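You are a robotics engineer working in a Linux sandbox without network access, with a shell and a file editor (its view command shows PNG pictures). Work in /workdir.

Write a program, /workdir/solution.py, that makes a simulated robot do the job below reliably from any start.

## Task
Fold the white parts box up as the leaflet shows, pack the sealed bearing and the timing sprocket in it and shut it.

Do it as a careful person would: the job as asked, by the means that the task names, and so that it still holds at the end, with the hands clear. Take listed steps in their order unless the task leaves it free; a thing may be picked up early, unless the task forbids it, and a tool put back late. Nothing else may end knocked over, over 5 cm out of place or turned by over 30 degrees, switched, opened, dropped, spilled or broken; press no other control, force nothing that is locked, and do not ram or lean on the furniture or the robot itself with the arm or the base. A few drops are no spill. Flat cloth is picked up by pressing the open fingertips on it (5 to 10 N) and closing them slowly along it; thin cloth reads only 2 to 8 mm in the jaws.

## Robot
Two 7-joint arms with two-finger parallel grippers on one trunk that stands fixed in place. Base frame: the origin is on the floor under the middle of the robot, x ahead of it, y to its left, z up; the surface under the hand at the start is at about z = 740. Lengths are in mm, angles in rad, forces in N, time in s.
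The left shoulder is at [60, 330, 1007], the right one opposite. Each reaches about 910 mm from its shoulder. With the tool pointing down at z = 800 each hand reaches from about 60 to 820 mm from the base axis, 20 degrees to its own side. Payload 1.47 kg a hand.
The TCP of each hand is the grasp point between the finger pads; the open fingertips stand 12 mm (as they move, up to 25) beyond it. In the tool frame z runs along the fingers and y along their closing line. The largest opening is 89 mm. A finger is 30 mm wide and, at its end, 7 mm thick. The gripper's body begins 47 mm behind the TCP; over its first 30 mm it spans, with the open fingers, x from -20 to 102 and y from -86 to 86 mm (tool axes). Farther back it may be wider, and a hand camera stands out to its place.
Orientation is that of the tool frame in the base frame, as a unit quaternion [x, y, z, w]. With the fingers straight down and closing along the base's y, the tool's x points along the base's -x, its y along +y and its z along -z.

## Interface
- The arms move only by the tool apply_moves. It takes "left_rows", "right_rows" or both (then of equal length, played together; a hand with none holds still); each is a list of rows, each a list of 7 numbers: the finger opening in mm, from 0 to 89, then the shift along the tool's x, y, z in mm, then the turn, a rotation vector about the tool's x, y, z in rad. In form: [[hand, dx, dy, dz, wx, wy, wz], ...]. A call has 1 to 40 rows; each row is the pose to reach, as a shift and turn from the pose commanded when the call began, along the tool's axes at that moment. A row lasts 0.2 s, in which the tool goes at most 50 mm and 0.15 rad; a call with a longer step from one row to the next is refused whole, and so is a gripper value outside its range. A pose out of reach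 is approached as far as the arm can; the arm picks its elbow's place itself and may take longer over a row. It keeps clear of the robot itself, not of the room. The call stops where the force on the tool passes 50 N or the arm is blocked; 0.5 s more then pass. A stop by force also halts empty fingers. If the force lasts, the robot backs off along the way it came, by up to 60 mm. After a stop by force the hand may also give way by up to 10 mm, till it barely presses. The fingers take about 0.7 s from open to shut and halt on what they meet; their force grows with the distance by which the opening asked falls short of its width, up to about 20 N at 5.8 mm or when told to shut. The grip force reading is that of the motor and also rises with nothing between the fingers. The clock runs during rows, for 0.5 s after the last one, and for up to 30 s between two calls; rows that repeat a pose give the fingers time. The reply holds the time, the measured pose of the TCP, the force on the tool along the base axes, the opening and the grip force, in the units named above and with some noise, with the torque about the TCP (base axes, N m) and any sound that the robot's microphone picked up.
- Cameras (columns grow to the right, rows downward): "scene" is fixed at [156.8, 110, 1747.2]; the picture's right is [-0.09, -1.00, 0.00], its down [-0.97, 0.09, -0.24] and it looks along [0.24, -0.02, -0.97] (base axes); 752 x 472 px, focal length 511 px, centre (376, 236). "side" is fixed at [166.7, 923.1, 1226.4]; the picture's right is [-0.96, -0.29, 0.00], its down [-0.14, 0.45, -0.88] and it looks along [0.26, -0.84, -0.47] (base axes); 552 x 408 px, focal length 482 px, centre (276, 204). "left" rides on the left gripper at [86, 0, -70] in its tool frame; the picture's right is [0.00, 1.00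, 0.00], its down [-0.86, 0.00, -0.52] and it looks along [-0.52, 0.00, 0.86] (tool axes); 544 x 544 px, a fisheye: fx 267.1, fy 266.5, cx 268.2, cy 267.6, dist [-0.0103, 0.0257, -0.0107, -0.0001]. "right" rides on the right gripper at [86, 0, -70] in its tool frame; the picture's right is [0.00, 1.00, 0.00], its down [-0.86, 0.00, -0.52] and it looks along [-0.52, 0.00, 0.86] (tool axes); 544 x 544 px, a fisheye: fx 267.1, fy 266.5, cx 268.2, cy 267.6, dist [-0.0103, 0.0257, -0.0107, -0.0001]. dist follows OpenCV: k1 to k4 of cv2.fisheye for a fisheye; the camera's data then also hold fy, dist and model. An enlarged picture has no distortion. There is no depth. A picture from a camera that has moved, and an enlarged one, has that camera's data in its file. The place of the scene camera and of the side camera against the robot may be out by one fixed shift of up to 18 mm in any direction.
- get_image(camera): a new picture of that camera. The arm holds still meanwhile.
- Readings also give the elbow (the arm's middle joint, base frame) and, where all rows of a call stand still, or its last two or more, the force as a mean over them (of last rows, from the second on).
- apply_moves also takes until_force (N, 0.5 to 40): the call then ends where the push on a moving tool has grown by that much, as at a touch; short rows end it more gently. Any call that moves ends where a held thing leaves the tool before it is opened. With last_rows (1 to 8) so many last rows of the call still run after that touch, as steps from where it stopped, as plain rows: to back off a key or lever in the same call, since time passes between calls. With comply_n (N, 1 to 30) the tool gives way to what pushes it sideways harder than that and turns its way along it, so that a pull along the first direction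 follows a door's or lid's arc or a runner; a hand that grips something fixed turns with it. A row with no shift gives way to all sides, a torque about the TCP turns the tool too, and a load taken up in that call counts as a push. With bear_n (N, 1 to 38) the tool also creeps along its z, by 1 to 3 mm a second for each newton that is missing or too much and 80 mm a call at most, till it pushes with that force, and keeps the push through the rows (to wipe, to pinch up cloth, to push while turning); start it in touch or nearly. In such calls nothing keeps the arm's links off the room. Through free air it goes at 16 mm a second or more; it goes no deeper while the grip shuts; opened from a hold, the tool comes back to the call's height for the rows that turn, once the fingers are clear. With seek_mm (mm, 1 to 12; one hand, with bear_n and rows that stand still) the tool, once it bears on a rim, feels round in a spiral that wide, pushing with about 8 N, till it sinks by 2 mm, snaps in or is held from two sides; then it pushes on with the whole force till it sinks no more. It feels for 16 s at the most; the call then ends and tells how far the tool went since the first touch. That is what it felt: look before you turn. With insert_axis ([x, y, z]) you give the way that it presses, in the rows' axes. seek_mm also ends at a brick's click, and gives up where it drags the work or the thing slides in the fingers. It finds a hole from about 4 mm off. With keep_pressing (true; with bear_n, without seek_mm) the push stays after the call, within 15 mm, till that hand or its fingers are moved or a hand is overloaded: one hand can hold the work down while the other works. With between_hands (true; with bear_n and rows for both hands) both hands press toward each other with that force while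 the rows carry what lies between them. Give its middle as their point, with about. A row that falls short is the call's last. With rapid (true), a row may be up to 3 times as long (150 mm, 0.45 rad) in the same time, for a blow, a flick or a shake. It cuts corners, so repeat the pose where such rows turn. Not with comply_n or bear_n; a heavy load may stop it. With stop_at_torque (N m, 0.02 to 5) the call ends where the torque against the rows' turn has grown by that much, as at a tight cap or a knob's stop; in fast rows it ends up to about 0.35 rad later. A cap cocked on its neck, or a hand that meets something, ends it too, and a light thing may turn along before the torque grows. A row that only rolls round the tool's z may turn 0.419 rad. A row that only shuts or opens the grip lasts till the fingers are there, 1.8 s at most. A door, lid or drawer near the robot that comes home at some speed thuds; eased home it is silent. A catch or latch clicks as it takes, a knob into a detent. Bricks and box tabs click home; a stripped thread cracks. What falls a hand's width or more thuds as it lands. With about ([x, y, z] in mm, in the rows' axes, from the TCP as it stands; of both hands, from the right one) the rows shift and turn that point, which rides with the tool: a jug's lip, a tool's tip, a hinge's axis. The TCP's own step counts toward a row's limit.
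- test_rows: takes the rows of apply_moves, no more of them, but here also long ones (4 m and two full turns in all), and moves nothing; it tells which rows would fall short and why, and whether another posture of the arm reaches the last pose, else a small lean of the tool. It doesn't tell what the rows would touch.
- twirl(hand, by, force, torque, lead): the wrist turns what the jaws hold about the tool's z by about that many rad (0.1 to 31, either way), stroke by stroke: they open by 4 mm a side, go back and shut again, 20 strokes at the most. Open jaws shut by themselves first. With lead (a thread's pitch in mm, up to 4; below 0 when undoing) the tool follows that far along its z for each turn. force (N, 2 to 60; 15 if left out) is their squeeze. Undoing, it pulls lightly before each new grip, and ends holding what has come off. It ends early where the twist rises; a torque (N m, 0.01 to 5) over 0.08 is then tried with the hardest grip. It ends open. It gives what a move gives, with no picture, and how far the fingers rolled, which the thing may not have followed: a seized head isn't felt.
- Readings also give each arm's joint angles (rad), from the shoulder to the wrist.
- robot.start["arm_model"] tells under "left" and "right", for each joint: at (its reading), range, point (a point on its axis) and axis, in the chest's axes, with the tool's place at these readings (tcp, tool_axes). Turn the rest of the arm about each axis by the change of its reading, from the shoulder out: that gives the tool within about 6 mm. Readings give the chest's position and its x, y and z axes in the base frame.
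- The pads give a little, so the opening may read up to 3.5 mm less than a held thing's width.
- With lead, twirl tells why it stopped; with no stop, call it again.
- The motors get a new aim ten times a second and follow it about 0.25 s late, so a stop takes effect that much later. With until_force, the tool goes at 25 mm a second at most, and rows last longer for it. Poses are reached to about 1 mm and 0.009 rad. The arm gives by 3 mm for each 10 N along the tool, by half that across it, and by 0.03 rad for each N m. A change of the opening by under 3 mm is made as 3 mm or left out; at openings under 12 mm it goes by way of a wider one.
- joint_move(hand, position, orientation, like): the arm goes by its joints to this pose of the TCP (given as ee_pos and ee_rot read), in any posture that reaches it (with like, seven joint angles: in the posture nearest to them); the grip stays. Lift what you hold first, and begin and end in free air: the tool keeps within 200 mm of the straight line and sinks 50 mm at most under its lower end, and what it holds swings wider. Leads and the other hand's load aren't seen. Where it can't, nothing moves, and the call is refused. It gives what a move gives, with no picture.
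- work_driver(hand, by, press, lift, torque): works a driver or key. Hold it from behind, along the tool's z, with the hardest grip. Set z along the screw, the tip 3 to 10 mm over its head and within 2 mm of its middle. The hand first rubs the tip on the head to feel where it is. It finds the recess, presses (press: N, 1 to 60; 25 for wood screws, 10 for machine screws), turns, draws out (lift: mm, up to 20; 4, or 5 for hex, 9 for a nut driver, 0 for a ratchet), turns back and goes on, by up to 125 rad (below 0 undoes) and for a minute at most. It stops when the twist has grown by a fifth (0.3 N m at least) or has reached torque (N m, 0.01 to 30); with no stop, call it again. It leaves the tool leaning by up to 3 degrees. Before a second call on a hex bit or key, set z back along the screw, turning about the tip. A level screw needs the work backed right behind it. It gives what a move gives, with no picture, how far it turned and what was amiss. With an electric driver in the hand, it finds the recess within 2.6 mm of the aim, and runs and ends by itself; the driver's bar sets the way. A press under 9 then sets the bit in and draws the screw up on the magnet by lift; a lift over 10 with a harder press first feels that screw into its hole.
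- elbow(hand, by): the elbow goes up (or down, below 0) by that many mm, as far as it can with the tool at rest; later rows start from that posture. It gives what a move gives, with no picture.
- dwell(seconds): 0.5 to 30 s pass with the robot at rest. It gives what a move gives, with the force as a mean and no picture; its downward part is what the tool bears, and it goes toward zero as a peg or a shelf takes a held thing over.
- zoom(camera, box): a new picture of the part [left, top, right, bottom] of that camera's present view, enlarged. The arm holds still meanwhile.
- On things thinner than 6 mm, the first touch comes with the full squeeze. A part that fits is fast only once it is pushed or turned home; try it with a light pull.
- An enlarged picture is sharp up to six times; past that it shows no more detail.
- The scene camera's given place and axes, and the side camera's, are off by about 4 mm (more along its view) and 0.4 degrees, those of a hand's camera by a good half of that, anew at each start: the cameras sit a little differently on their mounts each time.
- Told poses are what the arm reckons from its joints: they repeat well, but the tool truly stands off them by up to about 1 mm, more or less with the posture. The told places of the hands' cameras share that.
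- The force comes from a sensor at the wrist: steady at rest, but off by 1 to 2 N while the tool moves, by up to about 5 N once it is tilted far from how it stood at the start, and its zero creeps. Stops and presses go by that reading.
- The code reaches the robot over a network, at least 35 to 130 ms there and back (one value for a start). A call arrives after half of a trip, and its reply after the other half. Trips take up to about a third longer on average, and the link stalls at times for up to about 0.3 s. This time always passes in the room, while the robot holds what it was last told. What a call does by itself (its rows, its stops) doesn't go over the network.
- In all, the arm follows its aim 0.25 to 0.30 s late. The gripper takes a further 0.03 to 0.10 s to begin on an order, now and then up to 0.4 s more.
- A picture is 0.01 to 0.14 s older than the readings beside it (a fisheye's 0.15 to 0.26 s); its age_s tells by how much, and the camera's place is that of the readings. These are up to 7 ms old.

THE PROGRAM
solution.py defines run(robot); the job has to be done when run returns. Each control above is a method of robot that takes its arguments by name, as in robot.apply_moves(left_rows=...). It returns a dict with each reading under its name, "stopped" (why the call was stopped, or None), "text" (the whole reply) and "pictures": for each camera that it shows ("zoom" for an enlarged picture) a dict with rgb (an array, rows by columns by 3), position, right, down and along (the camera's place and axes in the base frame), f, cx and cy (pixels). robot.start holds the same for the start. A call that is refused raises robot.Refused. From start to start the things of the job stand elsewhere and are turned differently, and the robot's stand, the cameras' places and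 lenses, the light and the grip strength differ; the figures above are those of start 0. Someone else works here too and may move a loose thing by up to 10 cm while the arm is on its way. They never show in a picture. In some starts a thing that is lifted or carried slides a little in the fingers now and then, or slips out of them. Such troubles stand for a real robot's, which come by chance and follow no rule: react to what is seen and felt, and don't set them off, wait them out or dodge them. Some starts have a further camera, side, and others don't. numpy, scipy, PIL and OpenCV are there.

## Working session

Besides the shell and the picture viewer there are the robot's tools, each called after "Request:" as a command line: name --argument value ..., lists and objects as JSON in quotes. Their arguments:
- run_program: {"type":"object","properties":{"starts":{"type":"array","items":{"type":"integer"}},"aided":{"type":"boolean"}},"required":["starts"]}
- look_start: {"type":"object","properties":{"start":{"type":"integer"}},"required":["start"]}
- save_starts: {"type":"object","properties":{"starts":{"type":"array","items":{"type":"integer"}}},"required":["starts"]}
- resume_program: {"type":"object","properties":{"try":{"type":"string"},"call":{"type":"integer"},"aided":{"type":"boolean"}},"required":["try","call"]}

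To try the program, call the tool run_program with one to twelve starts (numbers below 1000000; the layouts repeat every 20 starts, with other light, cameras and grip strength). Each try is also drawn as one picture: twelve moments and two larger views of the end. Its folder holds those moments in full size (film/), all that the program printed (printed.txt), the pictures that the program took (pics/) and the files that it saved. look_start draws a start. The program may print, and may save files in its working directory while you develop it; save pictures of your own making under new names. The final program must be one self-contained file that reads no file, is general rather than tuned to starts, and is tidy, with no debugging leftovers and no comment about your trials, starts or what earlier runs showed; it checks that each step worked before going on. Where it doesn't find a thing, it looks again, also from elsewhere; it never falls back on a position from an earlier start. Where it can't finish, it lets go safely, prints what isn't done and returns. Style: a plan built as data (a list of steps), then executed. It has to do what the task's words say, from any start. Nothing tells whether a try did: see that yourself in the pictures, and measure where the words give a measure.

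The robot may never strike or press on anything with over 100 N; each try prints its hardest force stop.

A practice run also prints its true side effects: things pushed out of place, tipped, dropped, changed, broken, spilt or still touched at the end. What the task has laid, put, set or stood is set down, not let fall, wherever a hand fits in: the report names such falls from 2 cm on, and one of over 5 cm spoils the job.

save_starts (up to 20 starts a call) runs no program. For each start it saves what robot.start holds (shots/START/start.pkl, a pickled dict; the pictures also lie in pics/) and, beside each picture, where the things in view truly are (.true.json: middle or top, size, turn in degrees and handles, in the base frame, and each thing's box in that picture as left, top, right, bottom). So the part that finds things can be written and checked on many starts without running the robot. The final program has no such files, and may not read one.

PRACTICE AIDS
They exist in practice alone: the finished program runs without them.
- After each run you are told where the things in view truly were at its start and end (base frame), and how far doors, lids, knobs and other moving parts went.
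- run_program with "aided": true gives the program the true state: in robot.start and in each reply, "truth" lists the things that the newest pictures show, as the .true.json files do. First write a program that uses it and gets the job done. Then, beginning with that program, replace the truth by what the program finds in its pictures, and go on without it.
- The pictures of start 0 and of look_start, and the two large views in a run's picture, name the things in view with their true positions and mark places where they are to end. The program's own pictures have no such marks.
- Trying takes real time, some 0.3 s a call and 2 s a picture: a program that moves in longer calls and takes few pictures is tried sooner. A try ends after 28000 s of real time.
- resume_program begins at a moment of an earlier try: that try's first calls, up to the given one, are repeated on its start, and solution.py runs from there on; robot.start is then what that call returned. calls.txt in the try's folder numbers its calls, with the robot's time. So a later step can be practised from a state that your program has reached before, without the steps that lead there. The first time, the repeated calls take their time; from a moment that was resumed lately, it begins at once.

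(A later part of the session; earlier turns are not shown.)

Request:
run_program --starts '[80,55,94,89,57,58,59,61,62,63,65,66]' --aided true

```text
start 80: the program ran to its end; ended at 1228 s after 677 calls; force stops 0; side effects: none; picture: runs/082_start80/film.png
truly, at the start (base frame, mm): white parts box middle [485.0, 130.0, 741.0], turned 24.0 degrees; sealed bearing middle [465.0, -147.0, 749.0], turned -23.0 degrees; white parts box inside top [484.0, 132.0, 743.0], turned 24.0 degrees; timing sprocket middle [294.0, -72.0, 750.0], turned 38.0 degrees; white parts box left front ear middle [429.0, -22.0, 741.0], turned to -0.0 degrees (shut 90.0, open 0.0); white parts box inner wall middle [555.0, -30.0, 741.0], turned to 0.0 degrees (shut 90.0, open 0.0); white parts box wall top middle [544.0, -4.0, 741.0], turned to -0.0 degrees (shut 90.0, open 0.0); white parts box back wall middle [438.0, 238.0, 741.0], turned to -0.0 degrees (shut 90.0, open 0.0); white parts box front wall middle [532.0, 23.0, 741.0], turned to -0.0 degrees (shut 90.0, open 0.0); white parts box right back ear middle [540.0, 282.0, 741.0], turned to 0.0 degrees (shut 90.0, open 0.0); white parts box lid middle [393.0, 340.0, 741.0], turned to 0.0 degrees (shut 90.0, open 0.0); white parts box right side middle [588.0, 175.0, 741.0], turned to 0.0 degrees (shut 90.0, open 0.0); white parts box left back ear middle [335.0, 192.0, 741.0], turned to 0.0 degrees (shut 90.0, open 0.0); white parts box left side middle [382.0, 85.0, 741.0], turned to 0.0 degrees (shut 90.0, open 0.0); white parts box right lid wing middle [485.0, 384.0, 741.0], turned to 0.0 degrees (shut 90.0, open 0.0); white parts box left lid wing middle [298.0, 302.0, 741.0], turned to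 0.0 degrees (shut 90.0, open 0.0)
truly, at the end (base frame, mm): white parts box middle [453.0, -95.0, 741.0], turned 1.0 degrees; sealed bearing middle [420.0, -95.0, 752.0], turned 35.0 degrees; white parts box inside top [453.0, -93.0, 743.0], turned 1.0 degrees; timing sprocket middle [488.0, -94.0, 753.0], turned 38.0 degrees; white parts box wall top middle [455.0, -183.0, 793.0], turned to 90.5 degrees (shut 90.0, open 0.0); white parts box left front ear middle [398.0, -184.0, 767.0], turned to 89.6 degrees (shut 90.0, open 0.0); white parts box lid flap middle [455.0, -175.0, 771.0], turned to 87.0 degrees (shut 90.0, open 0.0); white parts box front wall middle [455.0, -186.0, 767.0], turned to 89.4 degrees (shut 90.0, open 0.0); white parts box inner wall middle [455.0, -179.0, 767.0], turned to 88.7 degrees (shut 90.0, open 0.0); white parts box left lid wing middle [374.0, -92.0, 772.0], turned to 96.5 degrees (shut 90.0, open 0.0); white parts box lid middle [453.0, -87.0, 792.0], turned to 92.7 degrees (shut 90.0, open 0.0); white parts box left side middle [367.0, -96.0, 767.0], turned to 89.3 degrees (shut 90.0, open 0.0); white parts box right front ear middle [513.0, -182.0, 767.0], turned to 89.6 degrees (shut 90.0, open 0.0); white parts box right lid wing middle [533.0, -89.0, 772.0], turned to 97.6 degrees (shut 90.0, open 0.0); white parts box left back ear middle [393.0, -7.0, 767.0], turned to 89.4 degrees (shut 90.0, open 0.0); white parts box right side middle [540.0, -93.0, 767.0], turned to 89.3 degrees (shut 90.0, open 0.0)
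truly, parts that move: white parts box left front ear turns from 90 (shut) to 0 (open) degrees: -0 at the start, -22.6 to 169.7 on the way, 89.6 at the end; white parts box inner wall turns from 90 (shut) to 0 (open) degrees: 0 at the start, 0 to 108.4 on the way, 88.7 at the end; white parts box wall top turns from 90 (shut) to 0 (open) degrees: -0 at the start, -0 to 98.4 on the way, 90.5 at the end; white parts box back wall turns from 90 (shut) to 0 (open) degrees: -0 at the start, -0.1 to 89.7 on the way, 87.6 at the end; white parts box front wall turns from 90 (shut) to 0 (open) degrees: -0 at the start, -0 to 91.2 on the way, 89.4 at the end; white parts box right back ear turns from 90 (shut) to 0 (open) degrees: 0 at the start, -21 to 169.7 on the way, 89.4 at the end; white parts box lid turns from 90 (shut) to 0 (open) degrees: 0 at the start, -1.7 to 92.7 on the way, 92.7 at the end; white parts box right side turns from 90 (shut) to 0 (open) degrees: 0 at the start, 0 to 143.8 on the way, 89.3 at the end
TROUBLE fold the far side : the card's edge is not where it was seen
TROUBLE fold the flap : the box has been moved
The box is folded, packed and shut.

start 55: the program ran to its end; ended at 1257 s after 654 calls; force stops 0; side effects: none; picture: runs/082_start55/film.png
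truly, at the start (base frame, mm): white parts box middle [406.0, 133.0, 741.0], turned -5.0 degrees; sealed bearing middle [494.0, -111.0, 749.0], turned -134.0 degrees; white parts box inside top [407.0, 134.0, 743.0], turned -5.0 degrees; timing sprocket middle [576.0, -114.0, 750.0], turned 164.0 degrees; white parts box back wall middle [417.0, 250.0, 741.0], turned to -0.0 degrees (shut 90.0, open 0.0); white parts box right side middle [518.0, 123.0, 741.0], turned to 0.0 degrees (shut 90.0, open 0.0); white parts box right back ear middle [528.0, 239.0, 741.0], turned to 0.0 degrees (shut 90.0, open 0.0); white parts box inner wall middle [391.0, -41.0, 741.0], turned to 0.0 degrees (shut 90.0, open 0.0); white parts box left side middle [295.0, 143.0, 741.0], turned to 0.0 degrees (shut 90.0, open 0.0); white parts box left back ear middle [305.0, 259.0, 741.0], turned to 0.0 degrees (shut 90.0, open 0.0); white parts box wall top middle [393.0, -13.0, 741.0], turned to -0.0 degrees (shut 90.0, open 0.0); white parts box right front ear middle [507.0, 6.0, 741.0], turned to -0.0 degrees (shut 90.0, open 0.0); white parts box front wall middle [396.0, 16.0, 741.0], turned to -0.0 degrees (shut 90.0, open 0.0); white parts box lid middle [427.0, 361.0, 741.0], turned to 0.0 degrees (shut 90.0, open 0.0); white parts box left front ear middle [284.0, 26.0, 741.0], turned to -0.0 degrees (shut 90.0, open 0.0); white parts box right lid wing middle [529.0, 355.0, 741.0], turned to 0.0 degrees (shut 90.0, open 0.0)
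truly, at the end (base frame, mm): white parts box middle [452.0, -93.0, 741.0], turned 0.0 degrees; sealed bearing middle [416.0, -94.0, 752.0], turned -111.0 degrees; white parts box inside top [452.0, -92.0, 743.0], turned 0.0 degrees; timing sprocket middle [484.0, -94.0, 753.0], turned 175.0 degrees; white parts box wall top middle [452.0, -182.0, 793.0], turned to 90.4 degrees (shut 90.0, open 0.0); white parts box left front ear middle [395.0, -182.0, 767.0], turned to 89.6 degrees (shut 90.0, open 0.0); white parts box front wall middle [452.0, -185.0, 767.0], turned to 89.4 degrees (shut 90.0, open 0.0); white parts box lid flap middle [452.0, -174.0, 769.0], turned to 86.5 degrees (shut 90.0, open 0.0); white parts box inner wall middle [452.0, -178.0, 767.0], turned to 88.8 degrees (shut 90.0, open 0.0); white parts box lid middle [452.0, -86.0, 791.0], turned to 93.3 degrees (shut 90.0, open 0.0); white parts box left lid wing middle [372.0, -90.0, 771.0], turned to 97.0 degrees (shut 90.0, open 0.0); white parts box left side middle [365.0, -94.0, 767.0], turned to 89.4 degrees (shut 90.0, open 0.0); white parts box right front ear middle [509.0, -181.0, 767.0], turned to 89.6 degrees (shut 90.0, open 0.0); white parts box right lid wing middle [531.0, -89.0, 771.0], turned to 97.8 degrees (shut 90.0, open 0.0); white parts box right side middle [538.0, -93.0, 767.0], turned to 89.5 degrees (shut 90.0, open 0.0); white parts box left back ear middle [393.0, -5.0, 767.0], turned to 89.4 degrees (shut 90.0, open 0.0)
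truly, parts that move: white parts box back wall turns from 90 (shut) to 0 (open) degrees: -0 at the start, -0.2 to 89.5 on the way, 87.6 at the end; white parts box right side turns from 90 (shut) to 0 (open) degrees: 0 at the start, 0 to 144.9 on the way, 89.5 at the end; white parts box right back ear turns from 90 (shut) to 0 (open) degrees: 0 at the start, -24.2 to 172 on the way, 89.4 at the end; white parts box inner wall turns from 90 (shut) to 0 (open) degrees: 0 at the start, 0 to 108.6 on the way, 88.8 at the end; white parts box left side turns from 90 (shut) to 0 (open) degrees: 0 at the start, 0 to 144.6 on the way, 89.4 at the end; white parts box left back ear turns from 90 (shut) to 0 (open) degrees: 0 at the start, -23.3 to 169.8 on the way, 89.4 at the end; white parts box wall top turns from 90 (shut) to 0 (open) degrees: -0 at the start, -0 to 98.4 on the way, 90.4 at the end; white parts box right front ear turns from 90 (shut) to 0 (open) degrees: -0 at the start, -24.2 to 170.3 on the way, 89.6 at the end
The box is folded, packed and shut.

start 94: the program ran to its end; ended at 1148 s after 624 calls; force stops 0; side effects: none; picture: runs/082_start94/film.png
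truly, at the start (base frame, mm): white parts box middle [386.0, 69.0, 741.0], turned 8.0 degrees; sealed bearing middle [290.0, -230.0, 749.0], turned -171.0 degrees; white parts box inside top [386.0, 71.0, 743.0], turned 8.0 degrees; timing sprocket middle [499.0, -281.0, 750.0], turned 106.0 degrees; leaflet middle [644.0, 175.0, 873.0], turned -91.0 degrees; white parts box right side middle [497.0, 85.0, 741.0], turned to 0.0 degrees (shut 90.0, open 0.0); white parts box right back ear middle [481.0, 201.0, 741.0], turned to 0.0 degrees (shut 90.0, open 0.0); white parts box back wall middle [370.0, 186.0, 741.0], turned to -0.0 degrees (shut 90.0, open 0.0); white parts box right front ear middle [513.0, -31.0, 741.0], turned to -0.0 degrees (shut 90.0, open 0.0); white parts box front wall middle [402.0, -47.0, 741.0], turned to -0.0 degrees (shut 90.0, open 0.0); white parts box wall top middle [406.0, -75.0, 741.0], turned to -0.0 degrees (shut 90.0, open 0.0); white parts box left side middle [275.0, 54.0, 741.0], turned to 0.0 degrees (shut 90.0, open 0.0); white parts box inner wall middle [410.0, -103.0, 741.0], turned to 0.0 degrees (shut 90.0, open 0.0); white parts box left back ear middle [259.0, 170.0, 741.0], turned to 0.0 degrees (shut 90.0, open 0.0); white parts box left front ear middle [291.0, -62.0, 741.0], turned to -0.0 degrees (shut 90.0, open 0.0); white parts box right lid wing middle [455.0, 314.0, 741.0], turned to 0.0 degrees (shut 90.0, open 0.0)
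truly, at the end (base frame, mm): white parts box middle [359.0, -97.0, 741.0], turned 1.0 degrees; sealed bearing middle [324.0, -98.0, 752.0], turned -161.0 degrees; white parts box inside top [359.0, -95.0, 743.0], turned 1.0 degrees; timing sprocket middle [392.0, -96.0, 753.0], turned 121.0 degrees; white parts box wall top middle [361.0, -185.0, 793.0], turned to 88.4 degrees (shut 90.0, open 0.0); white parts box front wall middle [361.0, -189.0, 767.0], turned to 89.4 degrees (shut 90.0, open 0.0); white parts box lid flap middle [361.0, -177.0, 769.0], turned to 86.6 degrees (shut 90.0, open 0.0); white parts box inner wall middle [361.0, -182.0, 768.0], turned to 90.8 degrees (shut 90.0, open 0.0); white parts box left front ear middle [303.0, -187.0, 767.0], turned to 89.6 degrees (shut 90.0, open 0.0); white parts box right front ear middle [418.0, -184.0, 767.0], turned to 89.6 degrees (shut 90.0, open 0.0); white parts box lid middle [358.0, -90.0, 791.0], turned to 93.2 degrees (shut 90.0, open 0.0); white parts box left lid wing middle [279.0, -95.0, 771.0], turned to 96.5 degrees (shut 90.0, open 0.0); white parts box left side middle [272.0, -99.0, 767.0], turned to 89.4 degrees (shut 90.0, open 0.0); white parts box right lid wing middle [438.0, -91.0, 771.0], turned to 97.5 degrees (shut 90.0, open 0.0); white parts box right side middle [445.0, -95.0, 767.0], turned to 89.4 degrees (shut 90.0, open 0.0); white parts box left back ear middle [298.0, -10.0, 767.0], turned to 89.5 degrees (shut 90.0, open 0.0)
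truly, parts that move: white parts box right side turns from 90 (shut) to 0 (open) degrees: 0 at the start, 0 to 144.4 on the way, 89.4 at the end; white parts box right back ear turns from 90 (shut) to 0 (open) degrees: 0 at the start, -22.8 to 171.7 on the way, 89.5 at the end; white parts box back wall turns from 90 (shut) to 0 (open) degrees: -0 at the start, -0.1 to 89.9 on the way, 87.6 at the end; white parts box right front ear turns from 90 (shut) to 0 (open) degrees: -0 at the start, -22.8 to 169.9 on the way, 89.6 at the end; white parts box front wall turns from 90 (shut) to 0 (open) degrees: -0 at the start, -0 to 91 on the way, 89.4 at the end; white parts box wall top turns from 90 (shut) to 0 (open) degrees: -0 at the start, -0 to 98.1 on the way, 88.4 at the end; white parts box left side turns from 90 (shut) to 0 (open) degrees: 0 at the start, 0 to 144.8 on the way, 89.4 at the end; white parts box inner wall turns from 90 (shut) to 0 (open) degrees: 0 at the start, 0 to 108.6 on the way, 90.8 at the end
The box is folded, packed and shut.

start 89: the program ran to its end; ended at 1132 s after 607 calls; force stops 0; side effects: none; picture: runs/082_start89/film.png
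truly, at the start (base frame, mm): white parts box middle [423.0, 107.0, 741.0], turned 28.0 degrees; sealed bearing middle [372.0, -219.0, 749.0], turned -23.0 degrees; white parts box inside top [422.0, 109.0, 743.0], turned 28.0 degrees; timing sprocket middle [550.0, -269.0, 750.0], turned 38.0 degrees; white parts box right side middle [521.0, 160.0, 741.0], turned to -0.0 degrees (shut 90.0, open 0.0); white parts box front wall middle [478.0, 4.0, 741.0], turned to -0.0 degrees (shut 90.0, open 0.0); white parts box right front ear middle [577.0, 57.0, 741.0], turned to -0.0 degrees (shut 90.0, open 0.0); white parts box wall top middle [492.0, -22.0, 741.0], turned to -0.0 degrees (shut 90.0, open 0.0); white parts box inner wall middle [505.0, -47.0, 741.0], turned to -0.0 degrees (shut 90.0, open 0.0); white parts box back wall middle [367.0, 210.0, 741.0], turned to -0.0 degrees (shut 90.0, open 0.0); white parts box right back ear middle [466.0, 263.0, 741.0], turned to 0.0 degrees (shut 90.0, open 0.0); white parts box left side middle [324.0, 54.0, 741.0], turned to 0.0 degrees (shut 90.0, open 0.0); white parts box left front ear middle [380.0, -50.0, 741.0], turned to -0.0 degrees (shut 90.0, open 0.0); white parts box left back ear middle [269.0, 157.0, 741.0], turned to 0.0 degrees (shut 90.0, open 0.0); leaflet middle [804.0, 167.0, 873.0], turned -77.0 degrees; white parts box lid middle [314.0, 309.0, 741.0], turned to -0.0 degrees (shut 90.0, open 0.0)
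truly, at the end (base frame, mm): white parts box middle [451.0, -94.0, 741.0], turned 1.0 degrees; sealed bearing middle [417.0, -94.0, 752.0], turned 47.0 degrees; white parts box inside top [451.0, -92.0, 743.0], turned 1.0 degrees; timing sprocket middle [486.0, -93.0, 753.0], turned 96.0 degrees; white parts box wall top middle [453.0, -182.0, 793.0], turned to 90.2 degrees (shut 90.0, open 0.0); white parts box left front ear middle [395.0, -183.0, 767.0], turned to 89.6 degrees (shut 90.0, open 0.0); white parts box front wall middle [453.0, -185.0, 767.0], turned to 89.4 degrees (shut 90.0, open 0.0); white parts box lid flap middle [452.0, -174.0, 769.0], turned to 86.5 degrees (shut 90.0, open 0.0); white parts box inner wall middle [452.0, -178.0, 767.0], turned to 89.0 degrees (shut 90.0, open 0.0); white parts box lid middle [451.0, -87.0, 791.0], turned to 93.2 degrees (shut 90.0, open 0.0); white parts box left lid wing middle [372.0, -91.0, 771.0], turned to 97.4 degrees (shut 90.0, open 0.0); white parts box left side middle [364.0, -95.0, 767.0], turned to 89.6 degrees (shut 90.0, open 0.0); white parts box right front ear middle [510.0, -181.0, 767.0], turned to 89.6 degrees (shut 90.0, open 0.0); white parts box right lid wing middle [530.0, -88.0, 771.0], turned to 97.7 degrees (shut 90.0, open 0.0); white parts box right side middle [538.0, -92.0, 767.0], turned to 89.4 degrees (shut 90.0, open 0.0); white parts box left back ear middle [391.0, -6.0, 767.0], turned to 89.4 degrees (shut 90.0, open 0.0)
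truly, parts that move: white parts box right side turns from 90 (shut) to 0 (open) degrees: -0 at the start, -0 to 142.7 on the way, 89.4 at the end; white parts box front wall turns from 90 (shut) to 0 (open) degrees: -0 at the start, -0 to 91 on the way, 89.4 at the end; white parts box right front ear turns from 90 (shut) to 0 (open) degrees: -0 at the start, -18.2 to 171.2 on the way, 89.6 at the end; white parts box wall top turns from 90 (shut) to 0 (open) degrees: -0 at the start, -0 to 98.3 on the way, 90.2 at the end; white parts box inner wall turns from 90 (shut) to 0 (open) degrees: -0 at the start, -0 to 108.3 on the way, 89 at the end; white parts box back wall turns from 90 (shut) to 0 (open) degrees: -0 at the start, -0.1 to 89.3 on the way, 87.6 at the end; white parts box right back ear turns from 90 (shut) to 0 (open) degrees: 0 at the start, -18.2 to 170.4 on the way, 89.4 at the end; white parts box left side turns from 90 (shut) to 0 (open) degrees: 0 at the start, 0 to 145.4 on the way, 89.6 at the end
The box is folded, packed and shut.

start 57: the program ran to its end; ended at 1190 s after 629 calls; force stops 0; side effects: none; picture: runs/082_start57/film.png
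truly, at the start (base frame, mm): white parts box middle [504.0, 113.0, 741.0], turned -19.0 degrees; sealed bearing middle [416.0, -100.0, 749.0], turned -39.0 degrees; white parts box inside top [505.0, 115.0, 743.0], turned -19.0 degrees; timing sprocket middle [602.0, -87.0, 750.0], turned -48.0 degrees; white parts box left side middle [398.0, 150.0, 741.0], turned to 0.0 degrees (shut 90.0, open 0.0); white parts box left back ear middle [437.0, 260.0, 741.0], turned to 0.0 degrees (shut 90.0, open 0.0); white parts box back wall middle [543.0, 224.0, 741.0], turned to -0.0 degrees (shut 90.0, open 0.0); white parts box left front ear middle [360.0, 39.0, 741.0], turned to -0.0 degrees (shut 90.0, open 0.0); white parts box inner wall middle [447.0, -52.0, 741.0], turned to 0.0 degrees (shut 90.0, open 0.0); white parts box front wall middle [466.0, 2.0, 741.0], turned to -0.0 degrees (shut 90.0, open 0.0); white parts box wall top middle [456.0, -25.0, 741.0], turned to -0.0 degrees (shut 90.0, open 0.0); white parts box right side middle [610.0, 76.0, 741.0], turned to 0.0 degrees (shut 90.0, open 0.0); white parts box left lid wing middle [485.0, 366.0, 741.0], turned to 0.0 degrees (shut 90.0, open 0.0); white parts box right back ear middle [649.0, 186.0, 741.0], turned to 0.0 degrees (shut 90.0, open 0.0); white parts box lid middle [580.0, 329.0, 741.0], turned to 0.0 degrees (shut 90.0, open 0.0); white parts box right front ear middle [571.0, -35.0, 741.0], turned to -0.0 degrees (shut 90.0, open 0.0)
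truly, at the end (base frame, mm): white parts box middle [482.0, -91.0, 741.0], turned 0.0 degrees; sealed bearing middle [449.0, -90.0, 752.0], turned 16.0 degrees; white parts box inside top [482.0, -89.0, 743.0], turned 0.0 degrees; timing sprocket middle [516.0, -91.0, 753.0], turned -40.0 degrees; white parts box wall top middle [482.0, -179.0, 793.0], turned to 89.6 degrees (shut 90.0, open 0.0); white parts box left front ear middle [425.0, -179.0, 767.0], turned to 89.6 degrees (shut 90.0, open 0.0); white parts box front wall middle [482.0, -183.0, 767.0], turned to 89.4 degrees (shut 90.0, open 0.0); white parts box lid flap middle [482.0, -171.0, 769.0], turned to 86.6 degrees (shut 90.0, open 0.0); white parts box inner wall middle [482.0, -176.0, 767.0], turned to 89.6 degrees (shut 90.0, open 0.0); white parts box lid middle [482.0, -84.0, 791.0], turned to 93.2 degrees (shut 90.0, open 0.0); white parts box left lid wing middle [402.0, -87.0, 771.0], turned to 96.1 degrees (shut 90.0, open 0.0); white parts box left side middle [395.0, -91.0, 767.0], turned to 89.4 degrees (shut 90.0, open 0.0); white parts box right front ear middle [540.0, -179.0, 767.0], turned to 89.6 degrees (shut 90.0, open 0.0); white parts box right lid wing middle [562.0, -87.0, 771.0], turned to 97.6 degrees (shut 90.0, open 0.0); white parts box right side middle [569.0, -91.0, 767.0], turned to 89.4 degrees (shut 90.0, open 0.0); white parts box left back ear middle [424.0, -2.0, 767.0], turned to 89.4 degrees (shut 90.0, open 0.0)
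truly, parts that move: white parts box left side turns from 90 (shut) to 0 (open) degrees: 0 at the start, 0 to 144.6 on the way, 89.4 at the end; white parts box left back ear turns from 90 (shut) to 0 (open) degrees: 0 at the start, -23.4 to 171.4 on the way, 89.4 at the end; white parts box back wall turns from 90 (shut) to 0 (open) degrees: -0 at the start, -0.1 to 89.6 on the way, 87.6 at the end; white parts box left front ear turns from 90 (shut) to 0 (open) degrees: -0 at the start, -23.4 to 169.5 on the way, 89.6 at the end; white parts box inner wall turns from 90 (shut) to 0 (open) degrees: 0 at the start, 0 to 108.6 on the way, 89.6 at the end; white parts box front wall turns from 90 (shut) to 0 (open) degrees: -0 at the start, -0 to 91.5 on the way, 89.4 at the end; white parts box wall top turns from 90 (shut) to 0 (open) degrees: -0 at the start, -0 to 98.4 on the way, 89.6 at the end; white parts box right side turns from 90 (shut) to 0 (open) degrees: 0 at the start, 0 to 143.4 on the way, 89.4 at the end
The box is folded, packed and shut.

start 58: the program ran to its end; ended at 1194 s after 658 calls; force stops 0; side effects: none; picture: runs/082_start58/film.png
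truly, at the start (base frame, mm): white parts box middle [508.0, 129.0, 741.0], turned -11.0 degrees; sealed bearing middle [589.0, -173.0, 749.0], turned -23.0 degrees; white parts box inside top [508.0, 130.0, 743.0], turned -11.0 degrees; timing sprocket middle [460.0, -121.0, 750.0], turned 37.0 degrees; white parts box left side middle [398.0, 151.0, 741.0], turned to 0.0 degrees (shut 90.0, open 0.0); white parts box left back ear middle [421.0, 265.0, 741.0], turned to 0.0 degrees (shut 90.0, open 0.0); white parts box inner wall middle [473.0, -42.0, 741.0], turned to 0.0 degrees (shut 90.0, open 0.0); white parts box back wall middle [531.0, 244.0, 741.0], turned to -0.0 degrees (shut 90.0, open 0.0); white parts box left front ear middle [374.0, 36.0, 741.0], turned to -0.0 degrees (shut 90.0, open 0.0); white parts box wall top middle [479.0, -15.0, 741.0], turned to -0.0 degrees (shut 90.0, open 0.0); white parts box front wall middle [484.0, 14.0, 741.0], turned to -0.0 degrees (shut 90.0, open 0.0); white parts box right side middle [618.0, 106.0, 741.0], turned to 0.0 degrees (shut 90.0, open 0.0); white parts box right front ear middle [594.0, -9.0, 741.0], turned to -0.0 degrees (shut 90.0, open 0.0); white parts box right back ear middle [641.0, 221.0, 741.0], turned to 0.0 degrees (shut 90.0, open 0.0); white parts box left lid wing middle [454.0, 377.0, 741.0], turned to 0.0 degrees (shut 90.0, open 0.0); white parts box lid middle [553.0, 353.0, 741.0], turned to 0.0 degrees (shut 90.0, open 0.0)
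truly, at the end (base frame, mm): white parts box middle [483.0, -92.0, 741.0], turned 0.0 degrees; sealed bearing middle [449.0, -92.0, 752.0], turned 0.0 degrees; white parts box inside top [483.0, -90.0, 743.0], turned 0.0 degrees; timing sprocket middle [516.0, -91.0, 753.0], turned 91.0 degrees; white parts box wall top middle [483.0, -180.0, 793.0], turned to 90.1 degrees (shut 90.0, open 0.0); white parts box left front ear middle [426.0, -180.0, 767.0], turned to 89.6 degrees (shut 90.0, open 0.0); white parts box front wall middle [483.0, -183.0, 767.0], turned to 89.4 degrees (shut 90.0, open 0.0); white parts box lid flap middle [483.0, -172.0, 769.0], turned to 86.5 degrees (shut 90.0, open 0.0); white parts box inner wall middle [483.0, -176.0, 767.0], turned to 89.1 degrees (shut 90.0, open 0.0); white parts box lid middle [483.0, -85.0, 791.0], turned to 93.3 degrees (shut 90.0, open 0.0); white parts box left lid wing middle [403.0, -88.0, 771.0], turned to 95.8 degrees (shut 90.0, open 0.0); white parts box left side middle [396.0, -92.0, 767.0], turned to 89.5 degrees (shut 90.0, open 0.0); white parts box right front ear middle [541.0, -180.0, 767.0], turned to 89.6 degrees (shut 90.0, open 0.0); white parts box right lid wing middle [562.0, -87.0, 771.0], turned to 97.5 degrees (shut 90.0, open 0.0); white parts box right side middle [569.0, -91.0, 767.0], turned to 89.4 degrees (shut 90.0, open 0.0); white parts box left back ear middle [424.0, -4.0, 767.0], turned to 89.4 degrees (shut 90.0, open 0.0)
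truly, parts that move: white parts box left side turns from 90 (shut) to 0 (open) degrees: 0 at the start, 0 to 144.9 on the way, 89.5 at the end; white parts box left back ear turns from 90 (shut) to 0 (open) degrees: 0 at the start, -24.2 to 170 on the way, 89.4 at the end; white parts box inner wall turns from 90 (shut) to 0 (open) degrees: 0 at the start, 0 to 108.4 on the way, 89.1 at the end; white parts box back wall turns from 90 (shut) to 0 (open) degrees: -0 at the start, -0.1 to 89.5 on the way, 87.6 at the end; white parts box left front ear turns from 90 (shut) to 0 (open) degrees: -0 at the start, -24.3 to 170.3 on the way, 89.6 at the end; white parts box wall top turns from 90 (shut) to 0 (open) degrees: -0 at the start, -0 to 98.3 on the way, 90.1 at the end; white parts box front wall turns from 90 (shut) to 0 (open) degrees: -0 at the start, -0 to 91 on the way, 89.4 at the end; white parts box right side turns from 90 (shut) to 0 (open) degrees: 0 at the start, 0 to 143.4 on the way, 89.4 at the end
The box is folded, packed and shut.

start 59: the program ran to its end; ended at 1184 s after 617 calls; force stops 0; side effects: none; picture: runs/082_start59/film.png
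truly, at the start (base frame, mm): white parts box middle [501.0, 184.0, 741.0], turned 40.0 degrees; sealed bearing middle [444.0, -61.0, 749.0], turned 78.0 degrees; white parts box inside top [500.0, 185.0, 743.0], turned 40.0 degrees; timing sprocket middle [652.0, -184.0, 750.0], turned -47.0 degrees; white parts box back wall middle [427.0, 274.0, 741.0], turned to -0.0 degrees (shut 90.0, open 0.0); white parts box left back ear middle [341.0, 202.0, 741.0], turned to 0.0 degrees (shut 90.0, open 0.0); white parts box left side middle [415.0, 112.0, 741.0], turned to 0.0 degrees (shut 90.0, open 0.0); white parts box lid middle [355.0, 360.0, 741.0], turned to -0.0 degrees (shut 90.0, open 0.0); white parts box right back ear middle [513.0, 345.0, 741.0], turned to 0.0 degrees (shut 90.0, open 0.0); white parts box left lid wing middle [275.0, 298.0, 741.0], turned to 0.0 degrees (shut 90.0, open 0.0); white parts box right side middle [588.0, 255.0, 741.0], turned to -0.0 degrees (shut 90.0, open 0.0); white parts box front wall middle [576.0, 93.0, 741.0], turned to -0.0 degrees (shut 90.0, open 0.0); white parts box left front ear middle [490.0, 22.0, 741.0], turned to -0.0 degrees (shut 90.0, open 0.0); white parts box wall top middle [595.0, 71.0, 741.0], turned to -0.0 degrees (shut 90.0, open 0.0); white parts box right lid wing middle [432.0, 428.0, 741.0], turned to 0.0 degrees (shut 90.0, open 0.0); white parts box inner wall middle [613.0, 49.0, 741.0], turned to -0.0 degrees (shut 90.0, open 0.0)
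truly, at the end (base frame, mm): white parts box middle [483.0, -93.0, 741.0], turned 1.0 degrees; sealed bearing middle [446.0, -95.0, 752.0], turned 133.0 degrees; white parts box inside top [482.0, -91.0, 743.0], turned 1.0 degrees; timing sprocket middle [516.0, -94.0, 753.0], turned -39.0 degrees; white parts box wall top middle [484.0, -181.0, 793.0], turned to 90.4 degrees (shut 90.0, open 0.0); white parts box left front ear middle [427.0, -182.0, 767.0], turned to 89.6 degrees (shut 90.0, open 0.0); white parts box lid flap middle [484.0, -173.0, 769.0], turned to 86.7 degrees (shut 90.0, open 0.0); white parts box front wall middle [484.0, -185.0, 767.0], turned to 89.4 degrees (shut 90.0, open 0.0); white parts box inner wall middle [484.0, -178.0, 767.0], turned to 88.8 degrees (shut 90.0, open 0.0); white parts box lid middle [482.0, -86.0, 791.0], turned to 93.0 degrees (shut 90.0, open 0.0); white parts box left lid wing middle [402.0, -90.0, 772.0], turned to 95.7 degrees (shut 90.0, open 0.0); white parts box left side middle [396.0, -94.0, 767.0], turned to 89.6 degrees (shut 90.0, open 0.0); white parts box right front ear middle [541.0, -180.0, 767.0], turned to 89.6 degrees (shut 90.0, open 0.0); white parts box right lid wing middle [562.0, -88.0, 772.0], turned to 97.4 degrees (shut 90.0, open 0.0); white parts box right side middle [569.0, -92.0, 767.0], turned to 89.4 degrees (shut 90.0, open 0.0); white parts box left back ear middle [423.0, -5.0, 767.0], turned to 89.4 degrees (shut 90.0, open 0.0)
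truly, parts that move: white parts box back wall turns from 90 (shut) to 0 (open) degrees: -0 at the start, -0.1 to 89.6 on the way, 87.6 at the end; white parts box left back ear turns from 90 (shut) to 0 (open) degrees: 0 at the start, -25.9 to 171 on the way, 89.4 at the end; white parts box left side turns from 90 (shut) to 0 (open) degrees: 0 at the start, 0 to 145.5 on the way, 89.6 at the end; white parts box lid turns from 90 (shut) to 0 (open) degrees: -0 at the start, -1.8 to 93.1 on the way, 93 at the end; white parts box right back ear turns from 90 (shut) to 0 (open) degrees: 0 at the start, -19.7 to 171.8 on the way, 89.4 at the end; white parts box left lid wing turns from 90 (shut) to 0 (open) degrees: 0 at the start, 0 to 168.9 on the way, 95.7 at the end; white parts box right side turns from 90 (shut) to 0 (open) degrees: -0 at the start, -0 to 143.3 on the way, 89.4 at the end; white parts box front wall turns from 90 (shut) to 0 (open) degrees: -0 at the start, -0 to 90.9 on the way, 89.4 at the end
The box is folded, packed and shut.

start 61: the program ran to its end; ended at 1274 s after 713 calls; force stops 1, the hardest at 58 N; side effects: none; picture: runs/082_start61/film.png
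truly, at the start (base frame, mm): white parts box middle [394.0, 214.0, 741.0], turned 22.0 degrees; sealed bearing middle [283.0, -21.0, 749.0], turned 126.0 degrees; white parts box inside top [393.0, 216.0, 743.0], turned 22.0 degrees; timing sprocket middle [432.0, -149.0, 750.0], turned -154.0 degrees; white parts box back wall middle [350.0, 323.0, 741.0], turned to -0.0 degrees (shut 90.0, open 0.0); white parts box right back ear middle [453.0, 365.0, 741.0], turned to 0.0 degrees (shut 90.0, open 0.0); white parts box right side middle [498.0, 256.0, 741.0], turned to 0.0 degrees (shut 90.0, open 0.0); white parts box left back ear middle [246.0, 280.0, 741.0], turned to 0.0 degrees (shut 90.0, open 0.0); white parts box left side middle [290.0, 172.0, 741.0], turned to 0.0 degrees (shut 90.0, open 0.0); white parts box lid middle [307.0, 427.0, 741.0], turned to 0.0 degrees (shut 90.0, open 0.0); white parts box right lid wing middle [401.0, 468.0, 741.0], turned to 0.0 degrees (shut 90.0, open 0.0); white parts box front wall middle [438.0, 106.0, 741.0], turned to -0.0 degrees (shut 90.0, open 0.0); white parts box right front ear middle [542.0, 148.0, 741.0], turned to -0.0 degrees (shut 90.0, open 0.0); white parts box wall top middle [449.0, 79.0, 741.0], turned to -0.0 degrees (shut 90.0, open 0.0); white parts box left lid wing middle [212.0, 391.0, 741.0], turned to 0.0 degrees (shut 90.0, open 0.0); white parts box left front ear middle [334.0, 63.0, 741.0], turned to -0.0 degrees (shut 90.0, open 0.0)
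truly, at the end (base frame, mm): white parts box middle [409.0, -91.0, 741.0], turned 1.0 degrees; sealed bearing middle [374.0, -93.0, 752.0], turned 161.0 degrees; white parts box inside top [409.0, -89.0, 743.0], turned 1.0 degrees; timing sprocket middle [442.0, -91.0, 753.0], turned -95.0 degrees; white parts box wall top middle [411.0, -180.0, 793.0], turned to 88.7 degrees (shut 90.0, open 0.0); white parts box left front ear middle [354.0, -181.0, 767.0], turned to 89.6 degrees (shut 90.0, open 0.0); white parts box lid flap middle [411.0, -171.0, 771.0], turned to 87.0 degrees (shut 90.0, open 0.0); white parts box front wall middle [411.0, -183.0, 767.0], turned to 89.4 degrees (shut 90.0, open 0.0); white parts box inner wall middle [411.0, -176.0, 768.0], turned to 90.5 degrees (shut 90.0, open 0.0); white parts box lid middle [409.0, -84.0, 792.0], turned to 92.7 degrees (shut 90.0, open 0.0); white parts box left lid wing middle [330.0, -89.0, 772.0], turned to 96.7 degrees (shut 90.0, open 0.0); white parts box left side middle [323.0, -93.0, 767.0], turned to 89.4 degrees (shut 90.0, open 0.0); white parts box right front ear middle [469.0, -178.0, 767.0], turned to 89.6 degrees (shut 90.0, open 0.0); white parts box right lid wing middle [489.0, -86.0, 772.0], turned to 97.3 degrees (shut 90.0, open 0.0); white parts box right side middle [496.0, -89.0, 767.0], turned to 89.3 degrees (shut 90.0, open 0.0); white parts box left back ear middle [350.0, -4.0, 767.0], turned to 89.4 degrees (shut 90.0, open 0.0)
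truly, parts that move: white parts box back wall turns from 90 (shut) to 0 (open) degrees: -0 at the start, -0.1 to 90.5 on the way, 87.6 at the end; white parts box right back ear turns from 90 (shut) to 0 (open) degrees: 0 at the start, -19.4 to 170.6 on the way, 89.5 at the end; white parts box right side turns from 90 (shut) to 0 (open) degrees: 0 at the start, 0 to 143.2 on the way, 89.3 at the end; white parts box left back ear turns from 90 (shut) to 0 (open) degrees: 0 at the start, -24.6 to 171.2 on the way, 89.4 at the end; white parts box left side turns from 90 (shut) to 0 (open) degrees: 0 at the start, 0 to 145 on the way, 89.4 at the end; white parts box lid turns from 90 (shut) to 0 (open) degrees: 0 at the start, -1.7 to 92.7 on the way, 92.7 at the end; white parts box right lid wing turns from 90 (shut) to 0 (open) degrees: 0 at the start, 0 to 172 on the way, 97.3 at the end; white parts box front wall turns from 90 (shut) to 0 (open) degrees: -0 at the start, -0 to 103.4 on the way, 89.4 at the end
TROUBLE raise the front wall : a move was cut short (stopped in row 6 (right hand): the force on the tool passed its limit at 58 N (the readings are from after the stop); the commanded pose is now the
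TROUBLE roll the inner wall down till its tabs click : the inner wall does not come down
The box is folded, packed and shut.

start 62: the program ran to its end; ended at 1229 s after 619 calls; force stops 0; side effects: none; picture: runs/082_start62/film.png
truly, at the start (base frame, mm): white parts box middle [522.0, -58.0, 741.0], turned 9.0 degrees; sealed bearing middle [656.0, -306.0, 749.0], turned 4.0 degrees; white parts box inside top [522.0, -56.0, 743.0], turned 9.0 degrees; timing sprocket middle [668.0, -232.0, 750.0], turned -91.0 degrees; white parts box left front ear middle [430.0, -192.0, 741.0], turned to -0.0 degrees (shut 90.0, open 0.0); white parts box lid middle [485.0, 169.0, 741.0], turned to 0.0 degrees (shut 90.0, open 0.0); white parts box inner wall middle [550.0, -230.0, 741.0], turned to 0.0 degrees (shut 90.0, open 0.0); white parts box left lid wing middle [384.0, 156.0, 741.0], turned to 0.0 degrees (shut 90.0, open 0.0); white parts box back wall middle [503.0, 58.0, 741.0], turned to -0.0 degrees (shut 90.0, open 0.0); white parts box wall top middle [545.0, -202.0, 741.0], turned to -0.0 degrees (shut 90.0, open 0.0); white parts box left back ear middle [393.0, 40.0, 741.0], turned to 0.0 degrees (shut 90.0, open 0.0); white parts box front wall middle [541.0, -173.0, 741.0], turned to -0.0 degrees (shut 90.0, open 0.0); white parts box right lid wing middle [585.0, 188.0, 741.0], turned to 0.0 degrees (shut 90.0, open 0.0); white parts box lid flap middle [468.0, 275.0, 741.0], turned to 0.0 degrees (shut 90.0, open 0.0); white parts box right back ear middle [614.0, 76.0, 741.0], turned to 0.0 degrees (shut 90.0, open 0.0); white parts box left side middle [411.0, -76.0, 741.0], turned to 0.0 degrees (shut 90.0, open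 0.0)
truly, at the end (base frame, mm): white parts box middle [513.0, -92.0, 741.0], turned 1.0 degrees; sealed bearing middle [478.0, -92.0, 752.0], turned 23.0 degrees; white parts box inside top [513.0, -90.0, 743.0], turned 1.0 degrees; timing sprocket middle [547.0, -91.0, 753.0], turned -71.0 degrees; white parts box wall top middle [515.0, -180.0, 792.0], turned to 90.6 degrees (shut 90.0, open 0.0); white parts box left front ear middle [457.0, -181.0, 767.0], turned to 89.6 degrees (shut 90.0, open 0.0); white parts box front wall middle [515.0, -184.0, 767.0], turned to 89.4 degrees (shut 90.0, open 0.0); white parts box lid flap middle [515.0, -172.0, 769.0], turned to 86.4 degrees (shut 90.0, open 0.0); white parts box inner wall middle [515.0, -177.0, 767.0], turned to 88.6 degrees (shut 90.0, open 0.0); white parts box lid middle [513.0, -85.0, 791.0], turned to 93.3 degrees (shut 90.0, open 0.0); white parts box left lid wing middle [433.0, -89.0, 771.0], turned to 96.2 degrees (shut 90.0, open 0.0); white parts box left side middle [427.0, -93.0, 767.0], turned to 89.4 degrees (shut 90.0, open 0.0); white parts box right front ear middle [572.0, -179.0, 767.0], turned to 89.6 degrees (shut 90.0, open 0.0); white parts box right lid wing middle [593.0, -87.0, 771.0], turned to 97.8 degrees (shut 90.0, open 0.0); white parts box left back ear middle [454.0, -4.0, 767.0], turned to 89.4 degrees (shut 90.0, open 0.0); white parts box right side middle [600.0, -90.0, 767.0], turned to 89.4 degrees (shut 90.0, open 0.0)
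truly, parts that move: white parts box left front ear turns from 90 (shut) to 0 (open) degrees: -0 at the start, -26.4 to 170.9 on the way, 89.6 at the end; white parts box lid turns from 90 (shut) to 0 (open) degrees: 0 at the start, -1.7 to 93.3 on the way, 93.3 at the end; white parts box inner wall turns from 90 (shut) to 0 (open) degrees: 0 at the start, 0 to 109.4 on the way, 88.6 at the end; white parts box left lid wing turns from 90 (shut) to 0 (open) degrees: 0 at the start, 0 to 169.8 on the way, 96.2 at the end; white parts box back wall turns from 90 (shut) to 0 (open) degrees: -0 at the start, -0.1 to 89.6 on the way, 87.6 at the end; white parts box wall top turns from 90 (shut) to 0 (open) degrees: -0 at the start, -0 to 98.1 on the way, 90.6 at the end; white parts box left back ear turns from 90 (shut) to 0 (open) degrees: 0 at the start, -26.3 to 170 on the way, 89.4 at the end; white parts box front wall turns from 90 (shut) to 0 (open) degrees: -0 at the start, -0 to 91.2 on the way, 89.4 at the end
The box is folded, packed and shut.

start 63: the program ran to its end; ended at 1355 s after 711 calls; force stops 0; side effects: none; picture: runs/082_start63/film.png
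truly, at the start (base frame, mm): white parts box middle [470.0, 31.0, 741.0], turned 22.0 degrees; sealed bearing middle [275.0, -210.0, 749.0], turned 142.0 degrees; white parts box inside top [469.0, 33.0, 743.0], turned 22.0 degrees; timing sprocket middle [545.0, -210.0, 750.0], turned -62.0 degrees; white parts box left front ear middle [410.0, -120.0, 741.0], turned to -0.0 degrees (shut 90.0, open 0.0); white parts box inner wall middle [535.0, -131.0, 741.0], turned to 0.0 degrees (shut 90.0, open 0.0); white parts box wall top middle [525.0, -104.0, 741.0], turned to -0.0 degrees (shut 90.0, open 0.0); white parts box right side middle [574.0, 73.0, 741.0], turned to 0.0 degrees (shut 90.0, open 0.0); white parts box front wall middle [514.0, -78.0, 741.0], turned to -0.0 degrees (shut 90.0, open 0.0); white parts box right back ear middle [530.0, 181.0, 741.0], turned to 0.0 degrees (shut 90.0, open 0.0); white parts box back wall middle [426.0, 140.0, 741.0], turned to -0.0 degrees (shut 90.0, open 0.0); leaflet middle [765.0, 92.0, 873.0], turned -85.0 degrees; white parts box left side middle [366.0, -11.0, 741.0], turned to 0.0 degrees (shut 90.0, open 0.0); white parts box right front ear middle [618.0, -36.0, 741.0], turned to -0.0 degrees (shut 90.0, open 0.0); white parts box left back ear middle [322.0, 97.0, 741.0], turned to 0.0 degrees (shut 90.0, open 0.0); white parts box right lid wing middle [477.0, 285.0, 741.0], turned to 0.0 degrees (shut 90.0, open 0.0)
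truly, at the end (base frame, mm): white parts box middle [455.0, -94.0, 741.0], turned 1.0 degrees; sealed bearing middle [419.0, -94.0, 752.0], turned 143.0 degrees; white parts box inside top [455.0, -92.0, 743.0], turned 1.0 degrees; timing sprocket middle [488.0, -92.0, 753.0], turned -4.0 degrees; white parts box wall top middle [456.0, -182.0, 792.0], turned to 91.5 degrees (shut 90.0, open 0.0); white parts box left front ear middle [399.0, -183.0, 767.0], turned to 89.6 degrees (shut 90.0, open 0.0); white parts box lid flap middle [456.0, -174.0, 769.0], turned to 86.7 degrees (shut 90.0, open 0.0); white parts box front wall middle [456.0, -186.0, 767.0], turned to 89.5 degrees (shut 90.0, open 0.0); white parts box inner wall middle [456.0, -178.0, 767.0], turned to 87.7 degrees (shut 90.0, open 0.0); white parts box left lid wing middle [375.0, -91.0, 772.0], turned to 96.6 degrees (shut 90.0, open 0.0); white parts box lid middle [455.0, -87.0, 791.0], turned to 93.0 degrees (shut 90.0, open 0.0); white parts box left side middle [368.0, -95.0, 767.0], turned to 90.1 degrees (shut 90.0, open 0.0); white parts box right front ear middle [514.0, -181.0, 767.0], turned to 89.6 degrees (shut 90.0, open 0.0); white parts box right lid wing middle [534.0, -88.0, 772.0], turned to 97.7 degrees (shut 90.0, open 0.0); white parts box left back ear middle [395.0, -6.0, 767.0], turned to 89.5 degrees (shut 90.0, open 0.0); white parts box right side middle [541.0, -92.0, 767.0], turned to 89.5 degrees (shut 90.0, open 0.0)
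truly, parts that move: white parts box left front ear turns from 90 (shut) to 0 (open) degrees: -0 at the start, -22.7 to 172 on the way, 89.6 at the end; white parts box inner wall turns from 90 (shut) to 0 (open) degrees: 0 at the start, 0 to 107.8 on the way, 87.7 at the end; white parts box wall top turns from 90 (shut) to 0 (open) degrees: -0 at the start, -0 to 112.8 on the way, 91.5 at the end; white parts box right side turns from 90 (shut) to 0 (open) degrees: 0 at the start, 0 to 143.4 on the way, 89.5 at the end; white parts box front wall turns from 90 (shut) to 0 (open) degrees: -0 at the start, -0 to 107.8 on the way, 89.5 at the end; white parts box right back ear turns from 90 (shut) to 0 (open) degrees: 0 at the start, -20.1 to 171.1 on the way, 89.4 at the end; white parts box back wall turns from 90 (shut) to 0 (open) degrees: -0 at the start, -0.1 to 89.9 on the way, 87.6 at the end; white parts box left side turns from 90 (shut) to 0 (open) degrees: 0 at the start, 0 to 144.3 on the way, 90.1 at the end
TROUBLE roll the inner wall down till its tabs click : the inner wall does not come down
The box is folded, packed and shut.

start 65: the program ran to its end; ended at 1246 s after 649 calls; force stops 0; side effects: none; picture: runs/082_start65/film.png
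truly, at the start (base frame, mm): white parts box middle [463.0, 173.0, 741.0], turned -4.0 degrees; sealed bearing middle [432.0, -228.0, 749.0], turned -127.0 degrees; white parts box inside top [464.0, 175.0, 743.0], turned -4.0 degrees; timing sprocket middle [561.0, -124.0, 750.0], turned -180.0 degrees; white parts box left side middle [352.0, 181.0, 741.0], turned to 0.0 degrees (shut 90.0, open 0.0); white parts box left back ear middle [360.0, 298.0, 741.0], turned to 0.0 degrees (shut 90.0, open 0.0); white parts box back wall middle [472.0, 290.0, 741.0], turned to -0.0 degrees (shut 90.0, open 0.0); white parts box left front ear middle [343.0, 64.0, 741.0], turned to -0.0 degrees (shut 90.0, open 0.0); white parts box front wall middle [455.0, 56.0, 741.0], turned to -0.0 degrees (shut 90.0, open 0.0); white parts box right side middle [575.0, 165.0, 741.0], turned to 0.0 degrees (shut 90.0, open 0.0); white parts box right back ear middle [584.0, 281.0, 741.0], turned to 0.0 degrees (shut 90.0, open 0.0); white parts box wall top middle [453.0, 27.0, 741.0], turned to -0.0 degrees (shut 90.0, open 0.0); white parts box left lid wing middle [379.0, 413.0, 741.0], turned to 0.0 degrees (shut 90.0, open 0.0); white parts box lid middle [480.0, 402.0, 741.0], turned to 0.0 degrees (shut 90.0, open 0.0); white parts box inner wall middle [451.0, -1.0, 741.0], turned to 0.0 degrees (shut 90.0, open 0.0); white parts box right front ear middle [567.0, 48.0, 741.0], turned to -0.0 degrees (shut 90.0, open 0.0)
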